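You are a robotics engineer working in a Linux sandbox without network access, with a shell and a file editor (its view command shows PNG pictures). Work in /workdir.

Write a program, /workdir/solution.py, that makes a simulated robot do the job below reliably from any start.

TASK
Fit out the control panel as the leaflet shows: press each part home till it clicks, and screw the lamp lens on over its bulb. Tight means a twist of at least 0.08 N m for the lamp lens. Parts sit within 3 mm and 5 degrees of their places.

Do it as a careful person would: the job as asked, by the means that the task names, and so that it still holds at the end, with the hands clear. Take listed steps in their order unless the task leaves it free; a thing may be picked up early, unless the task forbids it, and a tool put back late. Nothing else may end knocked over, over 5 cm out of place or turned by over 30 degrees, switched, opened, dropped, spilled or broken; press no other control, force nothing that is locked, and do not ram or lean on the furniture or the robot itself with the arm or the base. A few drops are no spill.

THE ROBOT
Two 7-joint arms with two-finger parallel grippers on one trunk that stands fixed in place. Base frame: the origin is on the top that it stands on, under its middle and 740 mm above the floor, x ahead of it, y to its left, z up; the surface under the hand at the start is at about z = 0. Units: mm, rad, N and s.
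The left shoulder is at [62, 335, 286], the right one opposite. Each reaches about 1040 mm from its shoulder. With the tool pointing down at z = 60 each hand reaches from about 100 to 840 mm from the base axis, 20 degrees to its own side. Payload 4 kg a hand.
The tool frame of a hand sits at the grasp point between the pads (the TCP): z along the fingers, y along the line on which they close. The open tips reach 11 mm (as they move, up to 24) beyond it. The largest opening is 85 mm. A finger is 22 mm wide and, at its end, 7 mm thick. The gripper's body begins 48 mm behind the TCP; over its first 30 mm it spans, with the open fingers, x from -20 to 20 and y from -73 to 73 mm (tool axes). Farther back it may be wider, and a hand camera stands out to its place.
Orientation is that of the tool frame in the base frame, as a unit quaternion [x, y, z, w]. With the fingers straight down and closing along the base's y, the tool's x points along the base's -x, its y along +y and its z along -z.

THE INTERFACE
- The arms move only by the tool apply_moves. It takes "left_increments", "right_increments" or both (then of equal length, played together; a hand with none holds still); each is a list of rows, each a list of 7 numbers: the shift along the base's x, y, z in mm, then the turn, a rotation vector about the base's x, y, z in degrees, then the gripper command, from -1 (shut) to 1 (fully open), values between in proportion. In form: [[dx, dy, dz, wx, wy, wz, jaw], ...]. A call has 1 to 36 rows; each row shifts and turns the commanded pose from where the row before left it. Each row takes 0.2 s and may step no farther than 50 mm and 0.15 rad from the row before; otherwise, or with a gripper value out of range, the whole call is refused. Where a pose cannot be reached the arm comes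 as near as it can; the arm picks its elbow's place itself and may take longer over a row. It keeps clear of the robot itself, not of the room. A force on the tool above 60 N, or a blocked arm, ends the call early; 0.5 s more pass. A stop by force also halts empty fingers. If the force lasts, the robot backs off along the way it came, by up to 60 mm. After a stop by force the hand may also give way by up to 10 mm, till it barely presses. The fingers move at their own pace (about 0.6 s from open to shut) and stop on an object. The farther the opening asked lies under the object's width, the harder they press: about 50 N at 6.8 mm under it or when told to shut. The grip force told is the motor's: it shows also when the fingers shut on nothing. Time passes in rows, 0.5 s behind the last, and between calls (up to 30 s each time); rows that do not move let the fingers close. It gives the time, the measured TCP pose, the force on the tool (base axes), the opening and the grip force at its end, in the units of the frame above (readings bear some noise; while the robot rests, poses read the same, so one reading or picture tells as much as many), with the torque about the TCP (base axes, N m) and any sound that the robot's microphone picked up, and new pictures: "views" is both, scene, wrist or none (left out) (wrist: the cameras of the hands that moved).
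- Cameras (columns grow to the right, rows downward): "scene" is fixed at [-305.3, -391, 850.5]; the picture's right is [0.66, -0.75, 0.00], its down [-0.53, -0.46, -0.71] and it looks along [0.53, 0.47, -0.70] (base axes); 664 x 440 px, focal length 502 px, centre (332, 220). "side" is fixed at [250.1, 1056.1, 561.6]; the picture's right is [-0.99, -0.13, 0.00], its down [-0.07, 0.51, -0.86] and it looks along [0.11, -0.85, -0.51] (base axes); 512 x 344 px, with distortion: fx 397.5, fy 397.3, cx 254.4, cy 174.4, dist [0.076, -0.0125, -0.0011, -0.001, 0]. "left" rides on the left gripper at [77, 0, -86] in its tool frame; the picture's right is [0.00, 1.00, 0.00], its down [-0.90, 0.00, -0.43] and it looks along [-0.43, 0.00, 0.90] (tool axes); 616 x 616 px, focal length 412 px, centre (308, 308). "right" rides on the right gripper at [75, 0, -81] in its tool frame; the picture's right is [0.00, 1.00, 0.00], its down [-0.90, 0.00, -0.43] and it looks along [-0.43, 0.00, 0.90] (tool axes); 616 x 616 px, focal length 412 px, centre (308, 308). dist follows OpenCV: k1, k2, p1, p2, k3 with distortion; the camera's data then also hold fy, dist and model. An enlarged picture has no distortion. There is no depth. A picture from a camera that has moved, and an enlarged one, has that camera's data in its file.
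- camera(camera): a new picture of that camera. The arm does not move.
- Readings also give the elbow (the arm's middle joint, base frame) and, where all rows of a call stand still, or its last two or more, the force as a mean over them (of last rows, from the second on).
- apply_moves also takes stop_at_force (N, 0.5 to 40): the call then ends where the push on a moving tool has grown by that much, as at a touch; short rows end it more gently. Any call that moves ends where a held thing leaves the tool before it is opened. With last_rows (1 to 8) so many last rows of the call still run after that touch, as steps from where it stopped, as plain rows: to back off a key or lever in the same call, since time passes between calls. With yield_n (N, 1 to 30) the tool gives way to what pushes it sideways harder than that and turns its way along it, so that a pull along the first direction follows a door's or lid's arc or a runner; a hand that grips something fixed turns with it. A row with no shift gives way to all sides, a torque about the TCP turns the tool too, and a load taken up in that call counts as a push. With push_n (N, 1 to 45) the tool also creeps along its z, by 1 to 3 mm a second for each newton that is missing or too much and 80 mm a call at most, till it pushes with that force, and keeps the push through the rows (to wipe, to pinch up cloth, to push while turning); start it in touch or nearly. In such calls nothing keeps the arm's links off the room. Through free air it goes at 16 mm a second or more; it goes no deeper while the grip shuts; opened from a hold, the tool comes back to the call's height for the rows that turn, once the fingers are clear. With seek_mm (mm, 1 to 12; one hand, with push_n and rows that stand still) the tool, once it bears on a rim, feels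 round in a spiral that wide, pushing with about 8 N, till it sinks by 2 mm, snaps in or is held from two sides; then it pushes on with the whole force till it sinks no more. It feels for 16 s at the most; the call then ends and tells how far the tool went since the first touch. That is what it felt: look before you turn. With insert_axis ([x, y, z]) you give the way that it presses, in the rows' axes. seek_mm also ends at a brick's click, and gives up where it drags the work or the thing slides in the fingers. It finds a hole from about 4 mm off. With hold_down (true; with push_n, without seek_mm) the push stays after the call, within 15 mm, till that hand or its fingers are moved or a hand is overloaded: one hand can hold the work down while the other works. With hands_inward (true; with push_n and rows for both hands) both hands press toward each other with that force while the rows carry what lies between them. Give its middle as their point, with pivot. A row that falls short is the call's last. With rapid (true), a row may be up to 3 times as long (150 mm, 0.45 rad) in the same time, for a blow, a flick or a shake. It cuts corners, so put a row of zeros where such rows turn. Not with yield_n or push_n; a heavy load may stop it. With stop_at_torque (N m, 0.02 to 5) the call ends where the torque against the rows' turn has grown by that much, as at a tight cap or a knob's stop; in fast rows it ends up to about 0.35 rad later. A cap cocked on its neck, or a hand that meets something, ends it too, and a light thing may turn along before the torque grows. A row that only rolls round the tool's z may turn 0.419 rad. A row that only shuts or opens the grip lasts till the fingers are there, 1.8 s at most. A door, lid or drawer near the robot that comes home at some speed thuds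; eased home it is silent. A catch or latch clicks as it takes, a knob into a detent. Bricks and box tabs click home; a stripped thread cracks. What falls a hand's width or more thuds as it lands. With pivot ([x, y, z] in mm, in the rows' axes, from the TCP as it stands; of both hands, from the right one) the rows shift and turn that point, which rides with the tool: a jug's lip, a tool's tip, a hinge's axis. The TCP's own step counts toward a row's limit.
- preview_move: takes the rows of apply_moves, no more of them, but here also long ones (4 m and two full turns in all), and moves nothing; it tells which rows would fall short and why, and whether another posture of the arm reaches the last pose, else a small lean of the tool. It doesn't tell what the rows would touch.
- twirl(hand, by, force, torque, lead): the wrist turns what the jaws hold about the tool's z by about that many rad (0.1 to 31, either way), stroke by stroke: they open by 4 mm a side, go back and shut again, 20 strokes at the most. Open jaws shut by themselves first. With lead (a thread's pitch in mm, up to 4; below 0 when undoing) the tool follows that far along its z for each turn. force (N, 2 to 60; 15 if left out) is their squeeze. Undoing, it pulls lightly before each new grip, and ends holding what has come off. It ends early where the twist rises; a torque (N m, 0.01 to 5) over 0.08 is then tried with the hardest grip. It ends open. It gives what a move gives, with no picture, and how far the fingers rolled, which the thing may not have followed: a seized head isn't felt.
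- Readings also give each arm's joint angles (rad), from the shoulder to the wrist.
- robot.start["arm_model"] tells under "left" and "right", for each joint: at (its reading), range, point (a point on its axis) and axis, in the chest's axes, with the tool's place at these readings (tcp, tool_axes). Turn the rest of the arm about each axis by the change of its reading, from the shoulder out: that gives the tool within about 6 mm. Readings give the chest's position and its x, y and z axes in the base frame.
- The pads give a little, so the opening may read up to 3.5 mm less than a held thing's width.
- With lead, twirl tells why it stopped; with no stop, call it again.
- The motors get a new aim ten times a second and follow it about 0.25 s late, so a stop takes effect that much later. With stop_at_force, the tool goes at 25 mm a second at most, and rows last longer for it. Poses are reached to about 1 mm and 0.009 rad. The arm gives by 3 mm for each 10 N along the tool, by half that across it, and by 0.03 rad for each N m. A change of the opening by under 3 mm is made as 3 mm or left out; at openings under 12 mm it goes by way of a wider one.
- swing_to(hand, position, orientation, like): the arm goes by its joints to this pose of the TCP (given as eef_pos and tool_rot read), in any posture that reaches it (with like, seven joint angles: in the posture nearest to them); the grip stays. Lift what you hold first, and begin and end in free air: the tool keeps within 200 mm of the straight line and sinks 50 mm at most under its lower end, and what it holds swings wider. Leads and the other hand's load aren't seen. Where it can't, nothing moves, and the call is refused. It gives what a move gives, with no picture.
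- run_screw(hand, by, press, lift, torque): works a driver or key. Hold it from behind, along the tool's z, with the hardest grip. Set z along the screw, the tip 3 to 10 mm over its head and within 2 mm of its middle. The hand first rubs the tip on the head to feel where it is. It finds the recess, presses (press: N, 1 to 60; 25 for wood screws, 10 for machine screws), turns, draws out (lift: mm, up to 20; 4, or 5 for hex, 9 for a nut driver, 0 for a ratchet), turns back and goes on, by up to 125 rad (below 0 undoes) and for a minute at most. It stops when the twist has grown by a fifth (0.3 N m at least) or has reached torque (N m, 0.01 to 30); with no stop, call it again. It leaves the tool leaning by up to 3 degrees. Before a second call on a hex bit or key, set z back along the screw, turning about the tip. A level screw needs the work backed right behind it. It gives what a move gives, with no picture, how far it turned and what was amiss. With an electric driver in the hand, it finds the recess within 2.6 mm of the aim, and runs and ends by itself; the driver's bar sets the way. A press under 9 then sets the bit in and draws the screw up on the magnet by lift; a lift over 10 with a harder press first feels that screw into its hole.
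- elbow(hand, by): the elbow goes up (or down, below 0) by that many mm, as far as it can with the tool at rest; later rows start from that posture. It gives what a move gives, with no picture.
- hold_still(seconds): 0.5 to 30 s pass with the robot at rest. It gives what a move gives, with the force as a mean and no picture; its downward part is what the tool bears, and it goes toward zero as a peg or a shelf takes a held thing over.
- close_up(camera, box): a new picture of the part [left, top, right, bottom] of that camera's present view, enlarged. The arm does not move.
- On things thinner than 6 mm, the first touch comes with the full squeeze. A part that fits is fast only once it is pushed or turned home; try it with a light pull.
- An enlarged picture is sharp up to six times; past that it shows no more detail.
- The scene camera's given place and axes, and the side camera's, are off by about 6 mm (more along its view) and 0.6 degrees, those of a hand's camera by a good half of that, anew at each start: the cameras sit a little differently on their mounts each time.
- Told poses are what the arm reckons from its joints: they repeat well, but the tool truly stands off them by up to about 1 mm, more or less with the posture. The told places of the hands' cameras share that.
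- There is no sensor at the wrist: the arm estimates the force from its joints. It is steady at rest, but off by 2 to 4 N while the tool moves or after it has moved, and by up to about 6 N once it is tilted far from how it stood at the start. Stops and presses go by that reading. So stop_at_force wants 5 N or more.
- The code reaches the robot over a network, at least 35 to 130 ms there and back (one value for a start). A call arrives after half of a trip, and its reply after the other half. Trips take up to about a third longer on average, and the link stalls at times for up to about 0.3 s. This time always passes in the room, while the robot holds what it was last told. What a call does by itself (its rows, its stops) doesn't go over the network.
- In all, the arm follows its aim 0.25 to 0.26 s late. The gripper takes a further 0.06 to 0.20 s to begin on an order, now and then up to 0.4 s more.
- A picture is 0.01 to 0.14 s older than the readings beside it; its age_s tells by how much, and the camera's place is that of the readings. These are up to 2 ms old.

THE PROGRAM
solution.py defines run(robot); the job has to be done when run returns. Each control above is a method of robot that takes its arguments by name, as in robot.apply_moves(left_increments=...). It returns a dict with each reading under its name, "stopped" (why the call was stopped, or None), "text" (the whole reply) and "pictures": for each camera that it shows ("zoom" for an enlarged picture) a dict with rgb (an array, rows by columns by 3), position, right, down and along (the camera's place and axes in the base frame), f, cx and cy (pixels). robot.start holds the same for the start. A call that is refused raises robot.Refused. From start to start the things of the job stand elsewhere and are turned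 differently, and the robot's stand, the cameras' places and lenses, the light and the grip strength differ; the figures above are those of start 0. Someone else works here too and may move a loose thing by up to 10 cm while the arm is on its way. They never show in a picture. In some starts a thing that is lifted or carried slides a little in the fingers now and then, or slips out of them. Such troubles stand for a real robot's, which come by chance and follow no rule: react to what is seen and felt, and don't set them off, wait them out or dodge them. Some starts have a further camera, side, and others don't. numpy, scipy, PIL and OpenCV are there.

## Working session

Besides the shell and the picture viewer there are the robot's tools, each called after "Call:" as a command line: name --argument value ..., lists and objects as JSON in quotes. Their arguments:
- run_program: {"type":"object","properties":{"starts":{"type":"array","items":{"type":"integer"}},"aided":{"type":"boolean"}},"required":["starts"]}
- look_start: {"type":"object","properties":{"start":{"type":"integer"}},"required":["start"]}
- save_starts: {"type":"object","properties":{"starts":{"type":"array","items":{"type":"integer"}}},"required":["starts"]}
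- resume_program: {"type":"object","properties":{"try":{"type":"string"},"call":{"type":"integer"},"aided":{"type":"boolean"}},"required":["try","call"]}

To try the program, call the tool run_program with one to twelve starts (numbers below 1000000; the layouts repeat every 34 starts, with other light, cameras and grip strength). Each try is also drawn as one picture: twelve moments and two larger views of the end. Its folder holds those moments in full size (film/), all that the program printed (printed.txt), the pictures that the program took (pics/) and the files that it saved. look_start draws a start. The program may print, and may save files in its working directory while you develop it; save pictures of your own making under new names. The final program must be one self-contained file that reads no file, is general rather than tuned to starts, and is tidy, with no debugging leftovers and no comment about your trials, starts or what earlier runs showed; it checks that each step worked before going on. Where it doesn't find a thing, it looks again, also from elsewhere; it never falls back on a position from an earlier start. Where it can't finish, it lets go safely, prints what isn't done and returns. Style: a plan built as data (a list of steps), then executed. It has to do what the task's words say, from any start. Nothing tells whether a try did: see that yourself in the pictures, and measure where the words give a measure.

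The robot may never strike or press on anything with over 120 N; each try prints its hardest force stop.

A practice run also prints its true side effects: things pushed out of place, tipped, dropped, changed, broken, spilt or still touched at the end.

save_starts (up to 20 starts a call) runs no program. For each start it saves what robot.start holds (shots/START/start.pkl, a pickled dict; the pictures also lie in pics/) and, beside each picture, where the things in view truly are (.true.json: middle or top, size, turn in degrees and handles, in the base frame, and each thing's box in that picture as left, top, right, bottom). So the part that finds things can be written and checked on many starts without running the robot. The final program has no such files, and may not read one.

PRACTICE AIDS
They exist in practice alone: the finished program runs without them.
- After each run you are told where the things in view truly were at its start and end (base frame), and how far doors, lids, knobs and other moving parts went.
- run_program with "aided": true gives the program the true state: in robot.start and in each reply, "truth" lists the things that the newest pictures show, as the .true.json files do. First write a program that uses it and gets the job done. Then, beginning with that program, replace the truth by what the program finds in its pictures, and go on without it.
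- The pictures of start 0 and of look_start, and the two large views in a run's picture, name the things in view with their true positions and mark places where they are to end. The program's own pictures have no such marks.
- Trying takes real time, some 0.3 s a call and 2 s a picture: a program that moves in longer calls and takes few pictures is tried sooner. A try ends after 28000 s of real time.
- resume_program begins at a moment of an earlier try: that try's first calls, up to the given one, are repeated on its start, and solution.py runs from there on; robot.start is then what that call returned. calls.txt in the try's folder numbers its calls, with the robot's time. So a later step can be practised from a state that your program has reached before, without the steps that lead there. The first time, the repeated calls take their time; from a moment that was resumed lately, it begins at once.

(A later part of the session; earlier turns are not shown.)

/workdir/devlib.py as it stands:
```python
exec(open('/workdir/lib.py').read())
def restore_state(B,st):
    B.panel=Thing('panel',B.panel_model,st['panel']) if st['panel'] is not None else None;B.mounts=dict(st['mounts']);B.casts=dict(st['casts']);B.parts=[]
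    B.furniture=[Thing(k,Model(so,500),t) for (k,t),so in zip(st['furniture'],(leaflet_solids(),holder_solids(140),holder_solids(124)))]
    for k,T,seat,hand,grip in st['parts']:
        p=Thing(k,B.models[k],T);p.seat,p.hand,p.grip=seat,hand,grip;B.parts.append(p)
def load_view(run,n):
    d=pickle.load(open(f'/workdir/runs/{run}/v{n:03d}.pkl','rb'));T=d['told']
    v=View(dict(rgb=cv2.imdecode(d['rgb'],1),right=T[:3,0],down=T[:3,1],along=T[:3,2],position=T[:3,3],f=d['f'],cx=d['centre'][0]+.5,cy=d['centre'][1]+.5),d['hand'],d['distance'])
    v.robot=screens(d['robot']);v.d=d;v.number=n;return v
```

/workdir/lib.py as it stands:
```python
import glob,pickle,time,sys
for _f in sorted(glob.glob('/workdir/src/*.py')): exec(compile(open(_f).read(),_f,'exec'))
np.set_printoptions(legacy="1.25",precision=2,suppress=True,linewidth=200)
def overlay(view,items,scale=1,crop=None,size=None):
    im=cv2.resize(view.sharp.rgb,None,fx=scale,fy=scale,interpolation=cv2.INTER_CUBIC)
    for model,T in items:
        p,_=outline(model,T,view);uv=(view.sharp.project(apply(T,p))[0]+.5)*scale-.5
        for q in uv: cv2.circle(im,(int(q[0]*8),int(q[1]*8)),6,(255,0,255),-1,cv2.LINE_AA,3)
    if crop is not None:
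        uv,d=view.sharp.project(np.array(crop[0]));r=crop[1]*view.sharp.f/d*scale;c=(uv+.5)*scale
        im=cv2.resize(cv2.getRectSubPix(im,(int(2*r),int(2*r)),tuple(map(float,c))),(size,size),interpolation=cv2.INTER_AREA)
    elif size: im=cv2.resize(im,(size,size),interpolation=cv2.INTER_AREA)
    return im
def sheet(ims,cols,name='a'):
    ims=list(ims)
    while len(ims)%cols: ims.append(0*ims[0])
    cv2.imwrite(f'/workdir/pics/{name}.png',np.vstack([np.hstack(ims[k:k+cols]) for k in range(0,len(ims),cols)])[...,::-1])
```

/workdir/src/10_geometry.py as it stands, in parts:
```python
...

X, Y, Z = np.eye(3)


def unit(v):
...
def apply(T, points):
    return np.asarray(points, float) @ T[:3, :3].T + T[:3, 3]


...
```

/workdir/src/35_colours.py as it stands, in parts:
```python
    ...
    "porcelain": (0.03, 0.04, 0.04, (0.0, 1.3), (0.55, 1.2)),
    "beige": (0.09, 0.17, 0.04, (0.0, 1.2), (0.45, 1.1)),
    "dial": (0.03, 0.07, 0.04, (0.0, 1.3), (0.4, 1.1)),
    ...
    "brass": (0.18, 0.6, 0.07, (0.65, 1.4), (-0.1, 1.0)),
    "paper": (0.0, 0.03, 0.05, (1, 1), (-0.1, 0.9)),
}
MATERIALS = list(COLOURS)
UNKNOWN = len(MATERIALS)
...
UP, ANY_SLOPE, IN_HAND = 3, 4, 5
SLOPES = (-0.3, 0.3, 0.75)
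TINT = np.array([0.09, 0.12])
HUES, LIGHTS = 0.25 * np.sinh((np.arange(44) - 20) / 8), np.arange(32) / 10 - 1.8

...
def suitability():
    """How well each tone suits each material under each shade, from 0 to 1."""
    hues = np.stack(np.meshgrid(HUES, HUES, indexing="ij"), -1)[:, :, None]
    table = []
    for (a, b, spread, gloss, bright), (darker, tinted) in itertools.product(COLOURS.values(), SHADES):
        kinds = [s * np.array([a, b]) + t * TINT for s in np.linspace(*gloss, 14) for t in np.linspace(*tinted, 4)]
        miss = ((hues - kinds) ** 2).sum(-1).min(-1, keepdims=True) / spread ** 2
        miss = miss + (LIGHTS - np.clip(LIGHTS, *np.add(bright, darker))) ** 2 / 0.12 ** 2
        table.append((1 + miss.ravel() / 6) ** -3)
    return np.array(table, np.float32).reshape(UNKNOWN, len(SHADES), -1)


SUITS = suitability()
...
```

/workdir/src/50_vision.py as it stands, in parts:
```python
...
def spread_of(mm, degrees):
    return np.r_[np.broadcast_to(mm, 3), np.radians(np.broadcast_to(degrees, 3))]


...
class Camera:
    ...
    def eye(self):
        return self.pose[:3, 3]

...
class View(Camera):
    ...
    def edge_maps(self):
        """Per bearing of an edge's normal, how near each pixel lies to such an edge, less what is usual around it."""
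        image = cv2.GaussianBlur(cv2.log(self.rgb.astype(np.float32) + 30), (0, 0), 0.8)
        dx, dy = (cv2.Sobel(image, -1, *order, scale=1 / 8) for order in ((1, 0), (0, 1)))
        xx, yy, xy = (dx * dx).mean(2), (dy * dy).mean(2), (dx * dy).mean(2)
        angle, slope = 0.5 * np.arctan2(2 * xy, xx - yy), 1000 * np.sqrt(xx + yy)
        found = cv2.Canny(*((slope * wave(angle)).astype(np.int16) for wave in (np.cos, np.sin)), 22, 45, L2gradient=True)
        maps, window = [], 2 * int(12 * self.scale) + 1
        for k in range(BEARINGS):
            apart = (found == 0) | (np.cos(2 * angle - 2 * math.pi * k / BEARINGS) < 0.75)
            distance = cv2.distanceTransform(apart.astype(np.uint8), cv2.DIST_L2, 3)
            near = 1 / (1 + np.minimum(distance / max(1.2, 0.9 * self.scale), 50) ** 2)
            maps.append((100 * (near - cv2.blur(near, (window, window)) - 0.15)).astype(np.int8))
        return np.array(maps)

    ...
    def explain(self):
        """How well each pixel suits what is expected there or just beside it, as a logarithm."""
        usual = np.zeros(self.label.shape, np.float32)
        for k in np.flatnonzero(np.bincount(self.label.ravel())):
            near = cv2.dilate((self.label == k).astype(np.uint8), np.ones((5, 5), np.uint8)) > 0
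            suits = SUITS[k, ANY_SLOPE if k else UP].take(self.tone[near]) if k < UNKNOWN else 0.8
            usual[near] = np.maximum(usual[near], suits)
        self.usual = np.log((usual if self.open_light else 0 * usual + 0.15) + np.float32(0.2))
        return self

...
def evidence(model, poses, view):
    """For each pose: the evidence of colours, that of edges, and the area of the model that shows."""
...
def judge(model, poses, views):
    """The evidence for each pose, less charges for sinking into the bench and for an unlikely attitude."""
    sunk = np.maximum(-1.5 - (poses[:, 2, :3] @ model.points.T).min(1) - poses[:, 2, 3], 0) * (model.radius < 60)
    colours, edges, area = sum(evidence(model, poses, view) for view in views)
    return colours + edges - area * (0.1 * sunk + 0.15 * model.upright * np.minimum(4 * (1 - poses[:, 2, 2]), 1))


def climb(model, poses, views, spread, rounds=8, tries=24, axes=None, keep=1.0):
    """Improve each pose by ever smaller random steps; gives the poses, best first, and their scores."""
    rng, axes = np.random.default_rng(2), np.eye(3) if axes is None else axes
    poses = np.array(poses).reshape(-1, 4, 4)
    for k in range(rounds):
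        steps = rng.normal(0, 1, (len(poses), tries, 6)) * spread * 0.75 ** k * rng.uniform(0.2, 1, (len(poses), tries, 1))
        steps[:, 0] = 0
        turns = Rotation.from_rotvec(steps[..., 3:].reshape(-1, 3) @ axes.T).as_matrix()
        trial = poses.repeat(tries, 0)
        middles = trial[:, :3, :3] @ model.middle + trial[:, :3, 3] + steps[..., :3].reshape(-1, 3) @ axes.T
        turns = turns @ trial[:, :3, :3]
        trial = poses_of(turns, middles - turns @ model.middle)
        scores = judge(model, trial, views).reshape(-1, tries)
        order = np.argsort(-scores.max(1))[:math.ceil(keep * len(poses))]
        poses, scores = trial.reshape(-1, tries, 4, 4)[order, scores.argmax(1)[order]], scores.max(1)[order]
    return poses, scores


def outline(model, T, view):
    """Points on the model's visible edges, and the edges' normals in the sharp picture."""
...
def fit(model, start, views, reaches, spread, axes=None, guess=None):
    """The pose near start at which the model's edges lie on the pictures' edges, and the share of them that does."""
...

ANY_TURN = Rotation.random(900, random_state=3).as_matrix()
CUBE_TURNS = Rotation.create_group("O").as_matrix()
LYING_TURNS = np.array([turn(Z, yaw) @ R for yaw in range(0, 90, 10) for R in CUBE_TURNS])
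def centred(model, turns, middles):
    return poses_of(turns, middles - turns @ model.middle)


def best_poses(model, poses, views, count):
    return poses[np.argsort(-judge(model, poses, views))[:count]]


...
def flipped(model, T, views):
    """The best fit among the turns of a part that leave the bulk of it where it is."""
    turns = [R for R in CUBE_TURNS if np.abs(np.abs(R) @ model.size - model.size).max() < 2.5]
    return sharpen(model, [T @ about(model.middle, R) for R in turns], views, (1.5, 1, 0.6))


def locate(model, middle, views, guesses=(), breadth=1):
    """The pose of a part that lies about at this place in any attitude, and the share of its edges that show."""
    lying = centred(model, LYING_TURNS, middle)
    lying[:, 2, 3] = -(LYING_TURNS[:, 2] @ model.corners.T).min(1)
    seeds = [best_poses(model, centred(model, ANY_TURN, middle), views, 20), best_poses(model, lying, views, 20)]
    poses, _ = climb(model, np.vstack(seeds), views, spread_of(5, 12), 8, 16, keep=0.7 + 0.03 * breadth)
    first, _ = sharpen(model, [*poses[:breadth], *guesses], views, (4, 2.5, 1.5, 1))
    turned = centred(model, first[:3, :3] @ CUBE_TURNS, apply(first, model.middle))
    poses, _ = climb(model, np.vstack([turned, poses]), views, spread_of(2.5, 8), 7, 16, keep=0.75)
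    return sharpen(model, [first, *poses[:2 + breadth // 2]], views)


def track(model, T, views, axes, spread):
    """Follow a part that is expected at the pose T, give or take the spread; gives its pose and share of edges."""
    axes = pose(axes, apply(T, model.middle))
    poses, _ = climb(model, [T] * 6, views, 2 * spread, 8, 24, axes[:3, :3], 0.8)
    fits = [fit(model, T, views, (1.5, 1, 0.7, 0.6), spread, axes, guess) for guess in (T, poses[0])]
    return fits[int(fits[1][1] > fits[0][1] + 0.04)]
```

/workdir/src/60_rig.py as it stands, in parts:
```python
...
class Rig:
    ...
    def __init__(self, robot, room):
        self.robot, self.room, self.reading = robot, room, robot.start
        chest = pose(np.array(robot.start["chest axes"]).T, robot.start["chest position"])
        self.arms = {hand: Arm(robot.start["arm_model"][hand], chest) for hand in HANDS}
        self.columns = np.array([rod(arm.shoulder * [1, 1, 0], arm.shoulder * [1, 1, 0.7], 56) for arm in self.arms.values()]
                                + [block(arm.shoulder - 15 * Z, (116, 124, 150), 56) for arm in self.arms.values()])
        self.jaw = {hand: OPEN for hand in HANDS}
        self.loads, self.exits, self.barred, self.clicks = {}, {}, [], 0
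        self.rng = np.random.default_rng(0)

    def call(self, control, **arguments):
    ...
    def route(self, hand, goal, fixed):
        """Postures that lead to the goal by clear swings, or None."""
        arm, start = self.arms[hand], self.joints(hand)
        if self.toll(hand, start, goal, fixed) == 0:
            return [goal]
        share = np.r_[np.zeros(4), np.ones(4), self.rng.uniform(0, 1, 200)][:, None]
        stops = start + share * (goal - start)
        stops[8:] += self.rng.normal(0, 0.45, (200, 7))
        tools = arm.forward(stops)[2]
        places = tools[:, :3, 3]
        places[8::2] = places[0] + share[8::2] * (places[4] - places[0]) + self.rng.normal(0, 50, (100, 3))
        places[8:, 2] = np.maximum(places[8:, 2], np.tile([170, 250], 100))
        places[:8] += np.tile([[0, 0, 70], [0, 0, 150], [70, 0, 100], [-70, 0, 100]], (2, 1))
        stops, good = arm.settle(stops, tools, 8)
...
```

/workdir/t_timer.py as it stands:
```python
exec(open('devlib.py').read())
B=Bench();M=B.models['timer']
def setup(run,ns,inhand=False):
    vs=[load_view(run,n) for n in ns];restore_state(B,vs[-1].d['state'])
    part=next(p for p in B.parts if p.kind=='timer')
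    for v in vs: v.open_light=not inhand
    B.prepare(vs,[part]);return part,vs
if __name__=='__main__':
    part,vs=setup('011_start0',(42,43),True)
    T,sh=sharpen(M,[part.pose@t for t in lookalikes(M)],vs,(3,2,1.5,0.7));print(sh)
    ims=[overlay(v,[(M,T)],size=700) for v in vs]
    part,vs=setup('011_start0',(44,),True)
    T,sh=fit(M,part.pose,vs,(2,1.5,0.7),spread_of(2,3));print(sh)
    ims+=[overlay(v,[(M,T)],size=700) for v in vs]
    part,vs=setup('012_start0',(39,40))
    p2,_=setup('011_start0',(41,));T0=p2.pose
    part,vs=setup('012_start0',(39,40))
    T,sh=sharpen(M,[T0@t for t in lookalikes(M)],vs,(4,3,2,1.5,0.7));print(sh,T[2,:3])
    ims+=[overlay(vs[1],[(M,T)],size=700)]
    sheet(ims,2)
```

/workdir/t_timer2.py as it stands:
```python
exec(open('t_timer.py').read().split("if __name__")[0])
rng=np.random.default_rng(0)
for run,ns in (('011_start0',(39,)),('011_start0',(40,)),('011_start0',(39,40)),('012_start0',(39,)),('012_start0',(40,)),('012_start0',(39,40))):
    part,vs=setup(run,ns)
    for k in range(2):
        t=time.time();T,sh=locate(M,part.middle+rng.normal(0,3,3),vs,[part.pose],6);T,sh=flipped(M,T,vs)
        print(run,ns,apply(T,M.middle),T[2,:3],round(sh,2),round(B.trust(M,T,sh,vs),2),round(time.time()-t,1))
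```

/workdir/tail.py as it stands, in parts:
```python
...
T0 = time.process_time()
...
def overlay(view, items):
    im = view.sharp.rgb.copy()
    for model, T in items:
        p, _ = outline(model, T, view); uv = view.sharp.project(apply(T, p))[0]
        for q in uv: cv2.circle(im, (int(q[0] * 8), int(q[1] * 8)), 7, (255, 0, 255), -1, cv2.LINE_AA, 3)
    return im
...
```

View /workdir/pics/a.png

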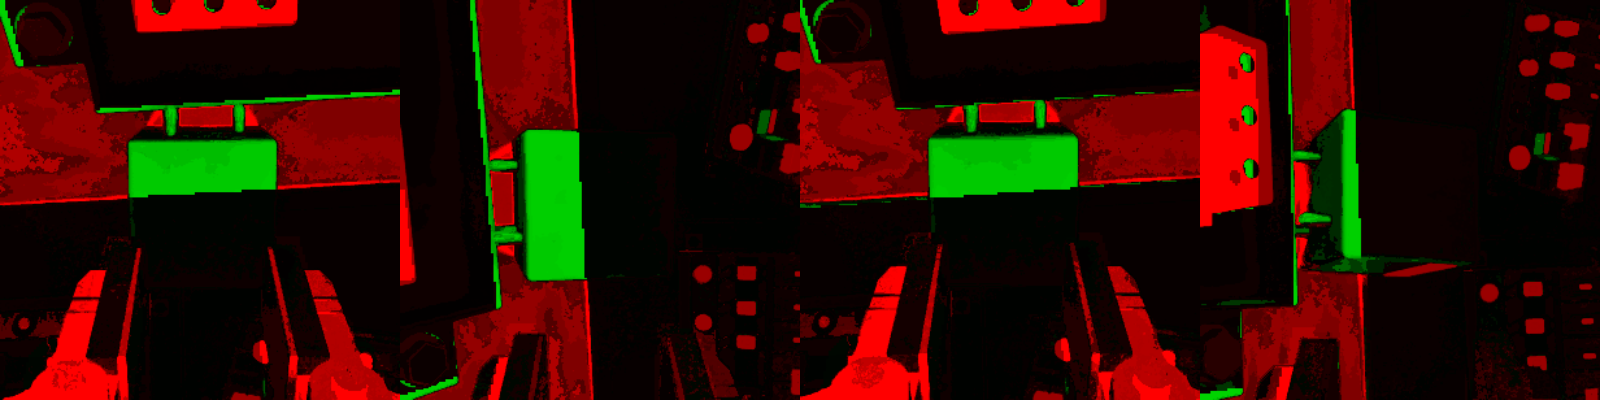

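```bash
cd /workdir && python3 - <<'P'
p='src/35_colours.py'; s=open(p).read()
s=s.replace('"beige": (0.09, 0.17, 0.04, (0.0, 1.2), (0.45, 1.1))','"beige": (0.09, 0.17, 0.04, (0.65, 1.2), (0.45, 1.1))')
s=s.replace('"paper": (0.0, 0.03, 0.05, (1, 1), (-0.1, 0.9))','"paper": (0.02, 0.04, 0.045, (0.5, 1.5), (-0.1, 0.9))')
s=s.replace('''        miss = ((hues - kinds) ** 2).sum(-1).min(-1, keepdims=True) / spread ** 2
        miss = miss + (LIGHTS''','''        miss = ((hues - kinds) ** 2).sum(-1).min(-1, keepdims=True)
        if bright[1] > 1:
            miss = np.minimum(miss, (hues ** 2).sum(-1) + (LIGHTS < GLARE))
        miss = miss / spread ** 2 + (LIGHTS''')
s=s.replace("SLOPES = (-0.3, 0.3, 0.75)\n","SLOPES = (-0.3, 0.3, 0.75)\nGLARE = 0.85\n")
open(p,'w').write(s)
p='src/50_vision.py'; s=open(p).read()
s=s.replace('''            suits = SUITS[k, ANY_SLOPE if k else UP].take(self.tone[near]) if k < UNKNOWN else 0.8
''','''            suits = SUITS[k, UP if MATERIALS[k] in ("wood", "paper") else ANY_SLOPE].take(self.tone[near]) if k < UNKNOWN else 0.8
''')
open(p,'w').write(s)
P
python3 t_timer2.py; cat t_find.py
```

```text
011_start0 (39,) [463.65  51.78  30.44] [-0.03  0.87  0.5 ] 0.84 1.19 0.9
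011_start0 (39,) [463.65  51.78  30.44] [-0.03  0.87  0.5 ] 0.84 1.19 0.9
011_start0 (40,) [472.41  52.99  30.93] [ 0.64  0.04 -0.76] 0.58 1.02 0.9
011_start0 (40,) [467.64  53.05  28.12] [0.08 0.85 0.52] 0.75 1.16 0.9
011_start0 (39, 40) [470.14  51.78  33.53] [ 0.62 -0.79 -0.  ] 0.59 1.04 1.8
011_start0 (39, 40) [464.48  51.56  30.76] [-0.03  0.84  0.54] 0.81 1.19 1.7
012_start0 (39,) [462.91  52.1   30.33] [-0.02  0.87  0.5 ] 0.89 1.22 0.9
012_start0 (39,) [462.91  52.1   30.33] [-0.02  0.87  0.5 ] 0.89 1.22 0.9
012_start0 (40,) [467.63  53.08  30.69] [0.05 1.   0.08] 0.5 0.73 0.9
012_start0 (40,) [467.53  53.08  30.75] [0.05 1.   0.09] 0.46 0.71 0.9
012_start0 (39, 40) [464.84  52.14  30.57] [-0.01  0.83  0.55] 0.64 0.92 1.7
012_start0 (39, 40) [467.83  54.46  30.78] [0.13 0.74 0.66] 0.48 0.84 1.6
exec(open('lib.py').read())
import sv,tab
NAME={'porcelain fuse':'fuse','link plug':'link plug','blue relay':'relay','brake timer':'timer','pilot bulb':'bulb','lamp lens':'lens','green button head':'green button','black button head':'black button','red button head':'red button'}
def views_of(s):
    st=pickle.load(open(f'shots/{s}/start.pkl','rb'));rig=Rig(type('R',(),dict(start=st)),lambda:np.empty((0,16)));V=[]
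    for l in sv.load(s):
        v=View(l,l['hand'],480);rig.reading=dict(st,**{h+'_grip_width':l['w'][h] for h in HANDS})
        v.robot=screens(np.vstack([TRUNK,rig.columns]+[rig.body(h,l['qs'][h])[0] for h in HANDS]));V.append(v)
    return V
def compare(B,s,V,ims):
    tr=[t for t in tab.things(s) if t['name'] in NAME]
    for p in B.parts:
        c=apply(p.pose,(p.model.low+p.model.high)/2);o=[t for t in tr if NAME[t['name']]==p.kind]
        t=min(o,key=lambda t:np.linalg.norm(c-t['centre'])) if o else None
        e=np.linalg.norm(c-t['centre']) if t else 999;dt=angle_between(p.pose[:3,2],Z)-t['tilt'] if t else 0
        if e>3.5 or abs(dt)>8 or p.trust<.9:
            print(f'   {p.kind} {c.round()} err {e:.1f} dtilt {dt:.0f} trust {p.trust:.2f}')
            near=B.best_views(V,p.model,p.pose,2);ims+=[overlay(v,[(p.model,p.pose)],4,(c,45),200) for v in near]
    print('   missing',{k:B.missing(k) for k in SEATS if B.missing(k)},'rejected',[(p.kind,round(t,2),p.middle.round()) for t,p in B.log if p not in B.parts and t>.5 and min(np.linalg.norm(p.middle-q.middle) for q in B.parts)>25])
if __name__=='__main__':
  ims=[];t=time.time();B0=Bench();print(time.time()-t)
  for s in map(int,sys.argv[1:]):
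    import copy;B=copy.copy(B0);B.parts=[];B.casts=dict(B.casts)
    t=[time.time()];V=views_of(s);t+=[time.time()];B.find_panel([V[0],V[6]]);t+=[time.time()];u=B.calibrate(V);t+=[time.time()];B.find_furniture(V);t+=[time.time()];B.find_parts(V);t+=[time.time()]
    print(s,B.panel.pose[:3,3],len(u),[(f.pose[:2,3].round(),round(np.degrees(step_of(f.pose)[5])),round(f.share,2)) for f in B.furniture],np.diff(t),flush=True)
    compare(B,s,V,ims)
    pickle.dump((B.panel.pose,B.mounts,B.casts,[(f.kind,f.pose) for f in B.furniture],[(p.kind,p.pose) for p in B.parts]),open(f'found_{s}.pkl','wb'))
  if ims: sheet(ims[:80],10,'f'+sys.argv[1])
```

```bash
cd /workdir && cat > t_timer4.py <<'P'
exec(open('t_timer.py').read().split("if __name__")[0])
part,vs=setup('012_start0',(39,));T0,sh=locate(M,part.middle,vs,[part.pose],6);T0,sh=flipped(M,T0,vs)
ims=[]
for run,ns in (('012_start0',(40,)),('011_start0',(40,)),('012_start0',(39,40))):
    part,vs=setup(run,ns)
    Tt,st=fit(M,T0,vs,(2,1.5,1,.6),spread_of(3,8))
    T,sh=locate(M,part.middle,vs,[part.pose],6);T,sh=flipped(M,T,vs)
    for S,s in ((Tt,st),(T,sh)):
        print(run,ns,apply(S,M.middle),round(s,2),sum(evidence(M,S[None],v) for v in vs).T,judge(M,S[None],vs),sum(len(outline(M,S,v)[0]) for v in vs))
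    ims+=[overlay(vs[-1],[(M,T)],size=500)]
    print(vs[0].scale,vs[0].size)
sheet(ims,3)
P
python3 t_timer4.py
```

```text
012_start0 (40,) [463.25  51.89  31.01] 0.89 [[2009.77  928.92 3168.29]] [2938.69] 410
012_start0 (40,) [474.26  54.98  25.18] 0.4 [[2085.73  123.67 3192.21]] [2209.4] 421
2.2951839817156934 [308 308]
011_start0 (40,) [464.1   51.94  30.19] 0.83 [[2872.91  705.48 2628.64]] [3578.38] 294
011_start0 (40,) [464.81  52.21  30.81] 0.82 [[2902.74  612.3  2570.59]] [3515.04] 311
2.2843226571421353 [308 308]
012_start0 (39, 40) [463.12  52.25  30.64] 0.89 [[4582.63 1392.02 5623.96]] [5974.65] 652
012_start0 (39, 40) [465.75  52.17  30.64] 0.65 [[4027.84  878.72 4752.73]] [4906.56] 638
2.297820176942326 [308 308]
```

View /workdir/pics/a.png

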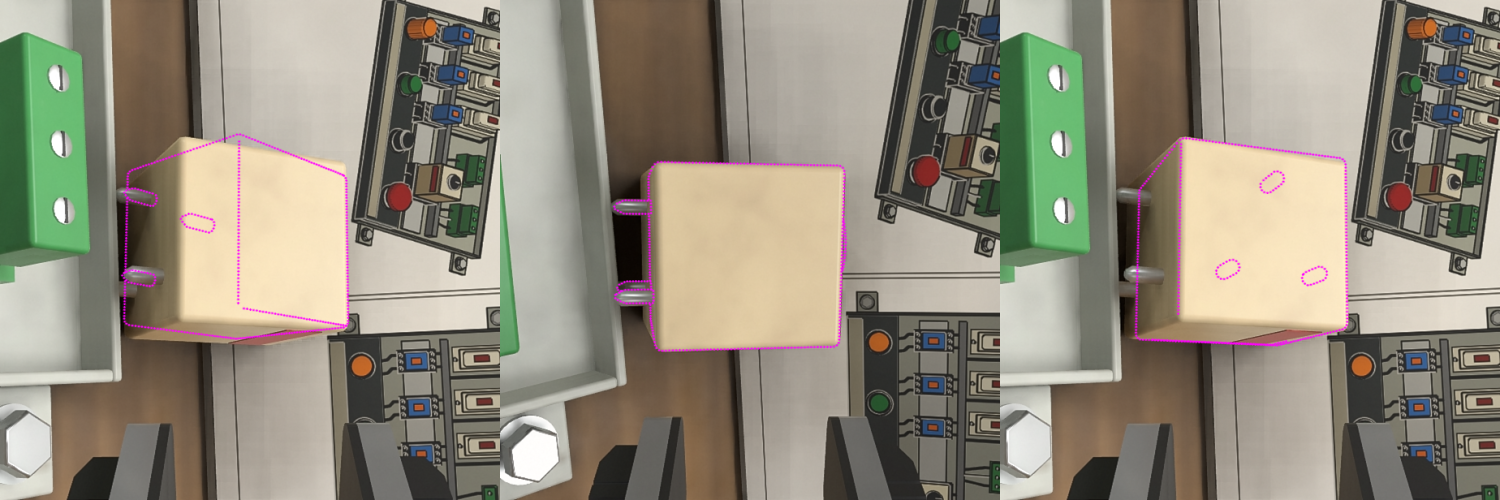

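```bash
cd /workdir && python3 - <<'P'
p='src/50_vision.py'; s=open(p).read()
s=s.replace('''            near = 1 / (1 + np.minimum(distance / max(1.2, 0.9 * self.scale), 50) ** 2)
''','''            distance = np.minimum(distance / max(1.2, 0.9 * self.scale), 50)
            near = 0.7 / (1 + distance ** 2) + 0.45 / (1 + (distance / 3) ** 2)
''')
s=s.replace('''    rng, axes = np.random.default_rng(2), np.eye(3) if axes is None else axes
    poses = np.array(poses).reshape(-1, 4, 4)
''','''    poses, axes = np.array(poses).reshape(-1, 4, 4), np.eye(3) if axes is None else axes
''').replace("steps = rng.normal(0, 1, (len(poses), tries, 6)) * spread * 0.75 ** k * rng.uniform(","steps = RANDOM.normal(0, 1, (len(poses), tries, 6)) * spread * 0.75 ** k * RANDOM.uniform(")
s=s.replace("ANY_TURN = Rotation.random(900, random_state=3).as_matrix()\n","")
s=s.replace('''    seeds = [best_poses(model, centred(model, ANY_TURN, middle), views, 20), best_poses(model, lying, views, 20)]
''','''    anyhow = centred(model, Rotation.from_quat(RANDOM.normal(size=(900, 4))).as_matrix(), middle)
    seeds = [best_poses(model, poses, views, 20) for poses in (anyhow, lying)]
''')
s=s.replace('''def track(''','''def pinpoint(model, T, views):
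    """Like locate, but again and again till the edges fit well or nothing better turns up."""
    start, share, same = T, 0, 0
    for _ in range(6):
        middle = apply(start if share < 0.5 else T, model.middle) + RANDOM.normal(0, 2, 3)
        T, better = flipped(model, locate(model, middle, views, [T], 6)[0], views)
        same, share = same + 1 if better < share + 0.02 else 0, better
        if share > 0.84 - 0.12 * same:
            break
    return T, share


def track(''')
open(p,'w').write(s)
p='src/10_geometry.py'; s=open(p).read()
s=s.replace("X, Y, Z = np.eye(3)\n","X, Y, Z = np.eye(3)\nRANDOM = np.random.default_rng(0)\n")
open(p,'w').write(s)
p='src/60_rig.py'; s=open(p).read()
s=s.replace("        self.rng = np.random.default_rng(0)\n","").replace("self.rng.","RANDOM.")
open(p,'w').write(s)
P
sed -i 's/T,sh=locate(M,part.middle+rng.normal(0,3,3),vs,\[part.pose\],6);T,sh=flipped(M,T,vs)/T,sh=pinpoint(M,shift(*rng.normal(0,3,3))@part.pose,vs)/; s/range(2)/range(3)/' t_timer2.py; python3 t_timer2.py
```

```text
011_start0 (39,) [463.66  51.77  30.44] [-0.03  0.87  0.5 ] 0.85 1.19 0.9
011_start0 (39,) [463.65  51.76  30.44] [-0.03  0.87  0.5 ] 0.85 1.19 0.8
011_start0 (39,) [463.65  52.49  30.48] [0.   0.87 0.5 ] 0.84 1.17 0.8
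011_start0 (40,) [467.62  53.05  28.14] [0.08 0.85 0.52] 0.75 1.16 1.6
011_start0 (40,) [464.    52.41  30.34] [0.   0.87 0.49] 0.84 1.2 3.2
011_start0 (40,) [464.01  52.41  30.34] [0.   0.87 0.49] 0.84 1.2 1.6
011_start0 (39, 40) [463.94  51.79  30.25] [-0.03  0.87  0.49] 0.85 1.23 3.2
011_start0 (39, 40) [463.94  51.79  30.26] [-0.03  0.87  0.49] 0.85 1.22 3.2
011_start0 (39, 40) [463.93  51.79  30.26] [-0.03  0.87  0.49] 0.85 1.23 3.3
012_start0 (39,) [462.91  52.09  30.34] [-0.03  0.87  0.5 ] 0.89 1.23 0.9
012_start0 (39,) [462.91  52.09  30.34] [-0.02  0.87  0.5 ] 0.89 1.23 0.9
012_start0 (39,) [462.91  52.09  30.34] [-0.03  0.87  0.5 ] 0.89 1.23 0.9
012_start0 (40,) [463.25  51.89  31.02] [-0.    0.87  0.5 ] 0.89 1.02 3.6
012_start0 (40,) [474.41  52.7   32.93] [-0.76  0.64  0.  ] 0.46 0.73 5.2
012_start0 (40,) [464.82  52.1   30.04] [-0.01  0.88  0.48] 0.83 0.99 5.3
012_start0 (39, 40) [463.12  52.25  30.65] [-0.01  0.87  0.5 ] 0.88 1.11 8.6
012_start0 (39, 40) [463.13  52.25  30.64] [-0.01  0.87  0.5 ] 0.88 1.1 5.1
012_start0 (39, 40) [463.12  52.26  30.65] [-0.01  0.87  0.5 ] 0.88 1.11 5.2
```

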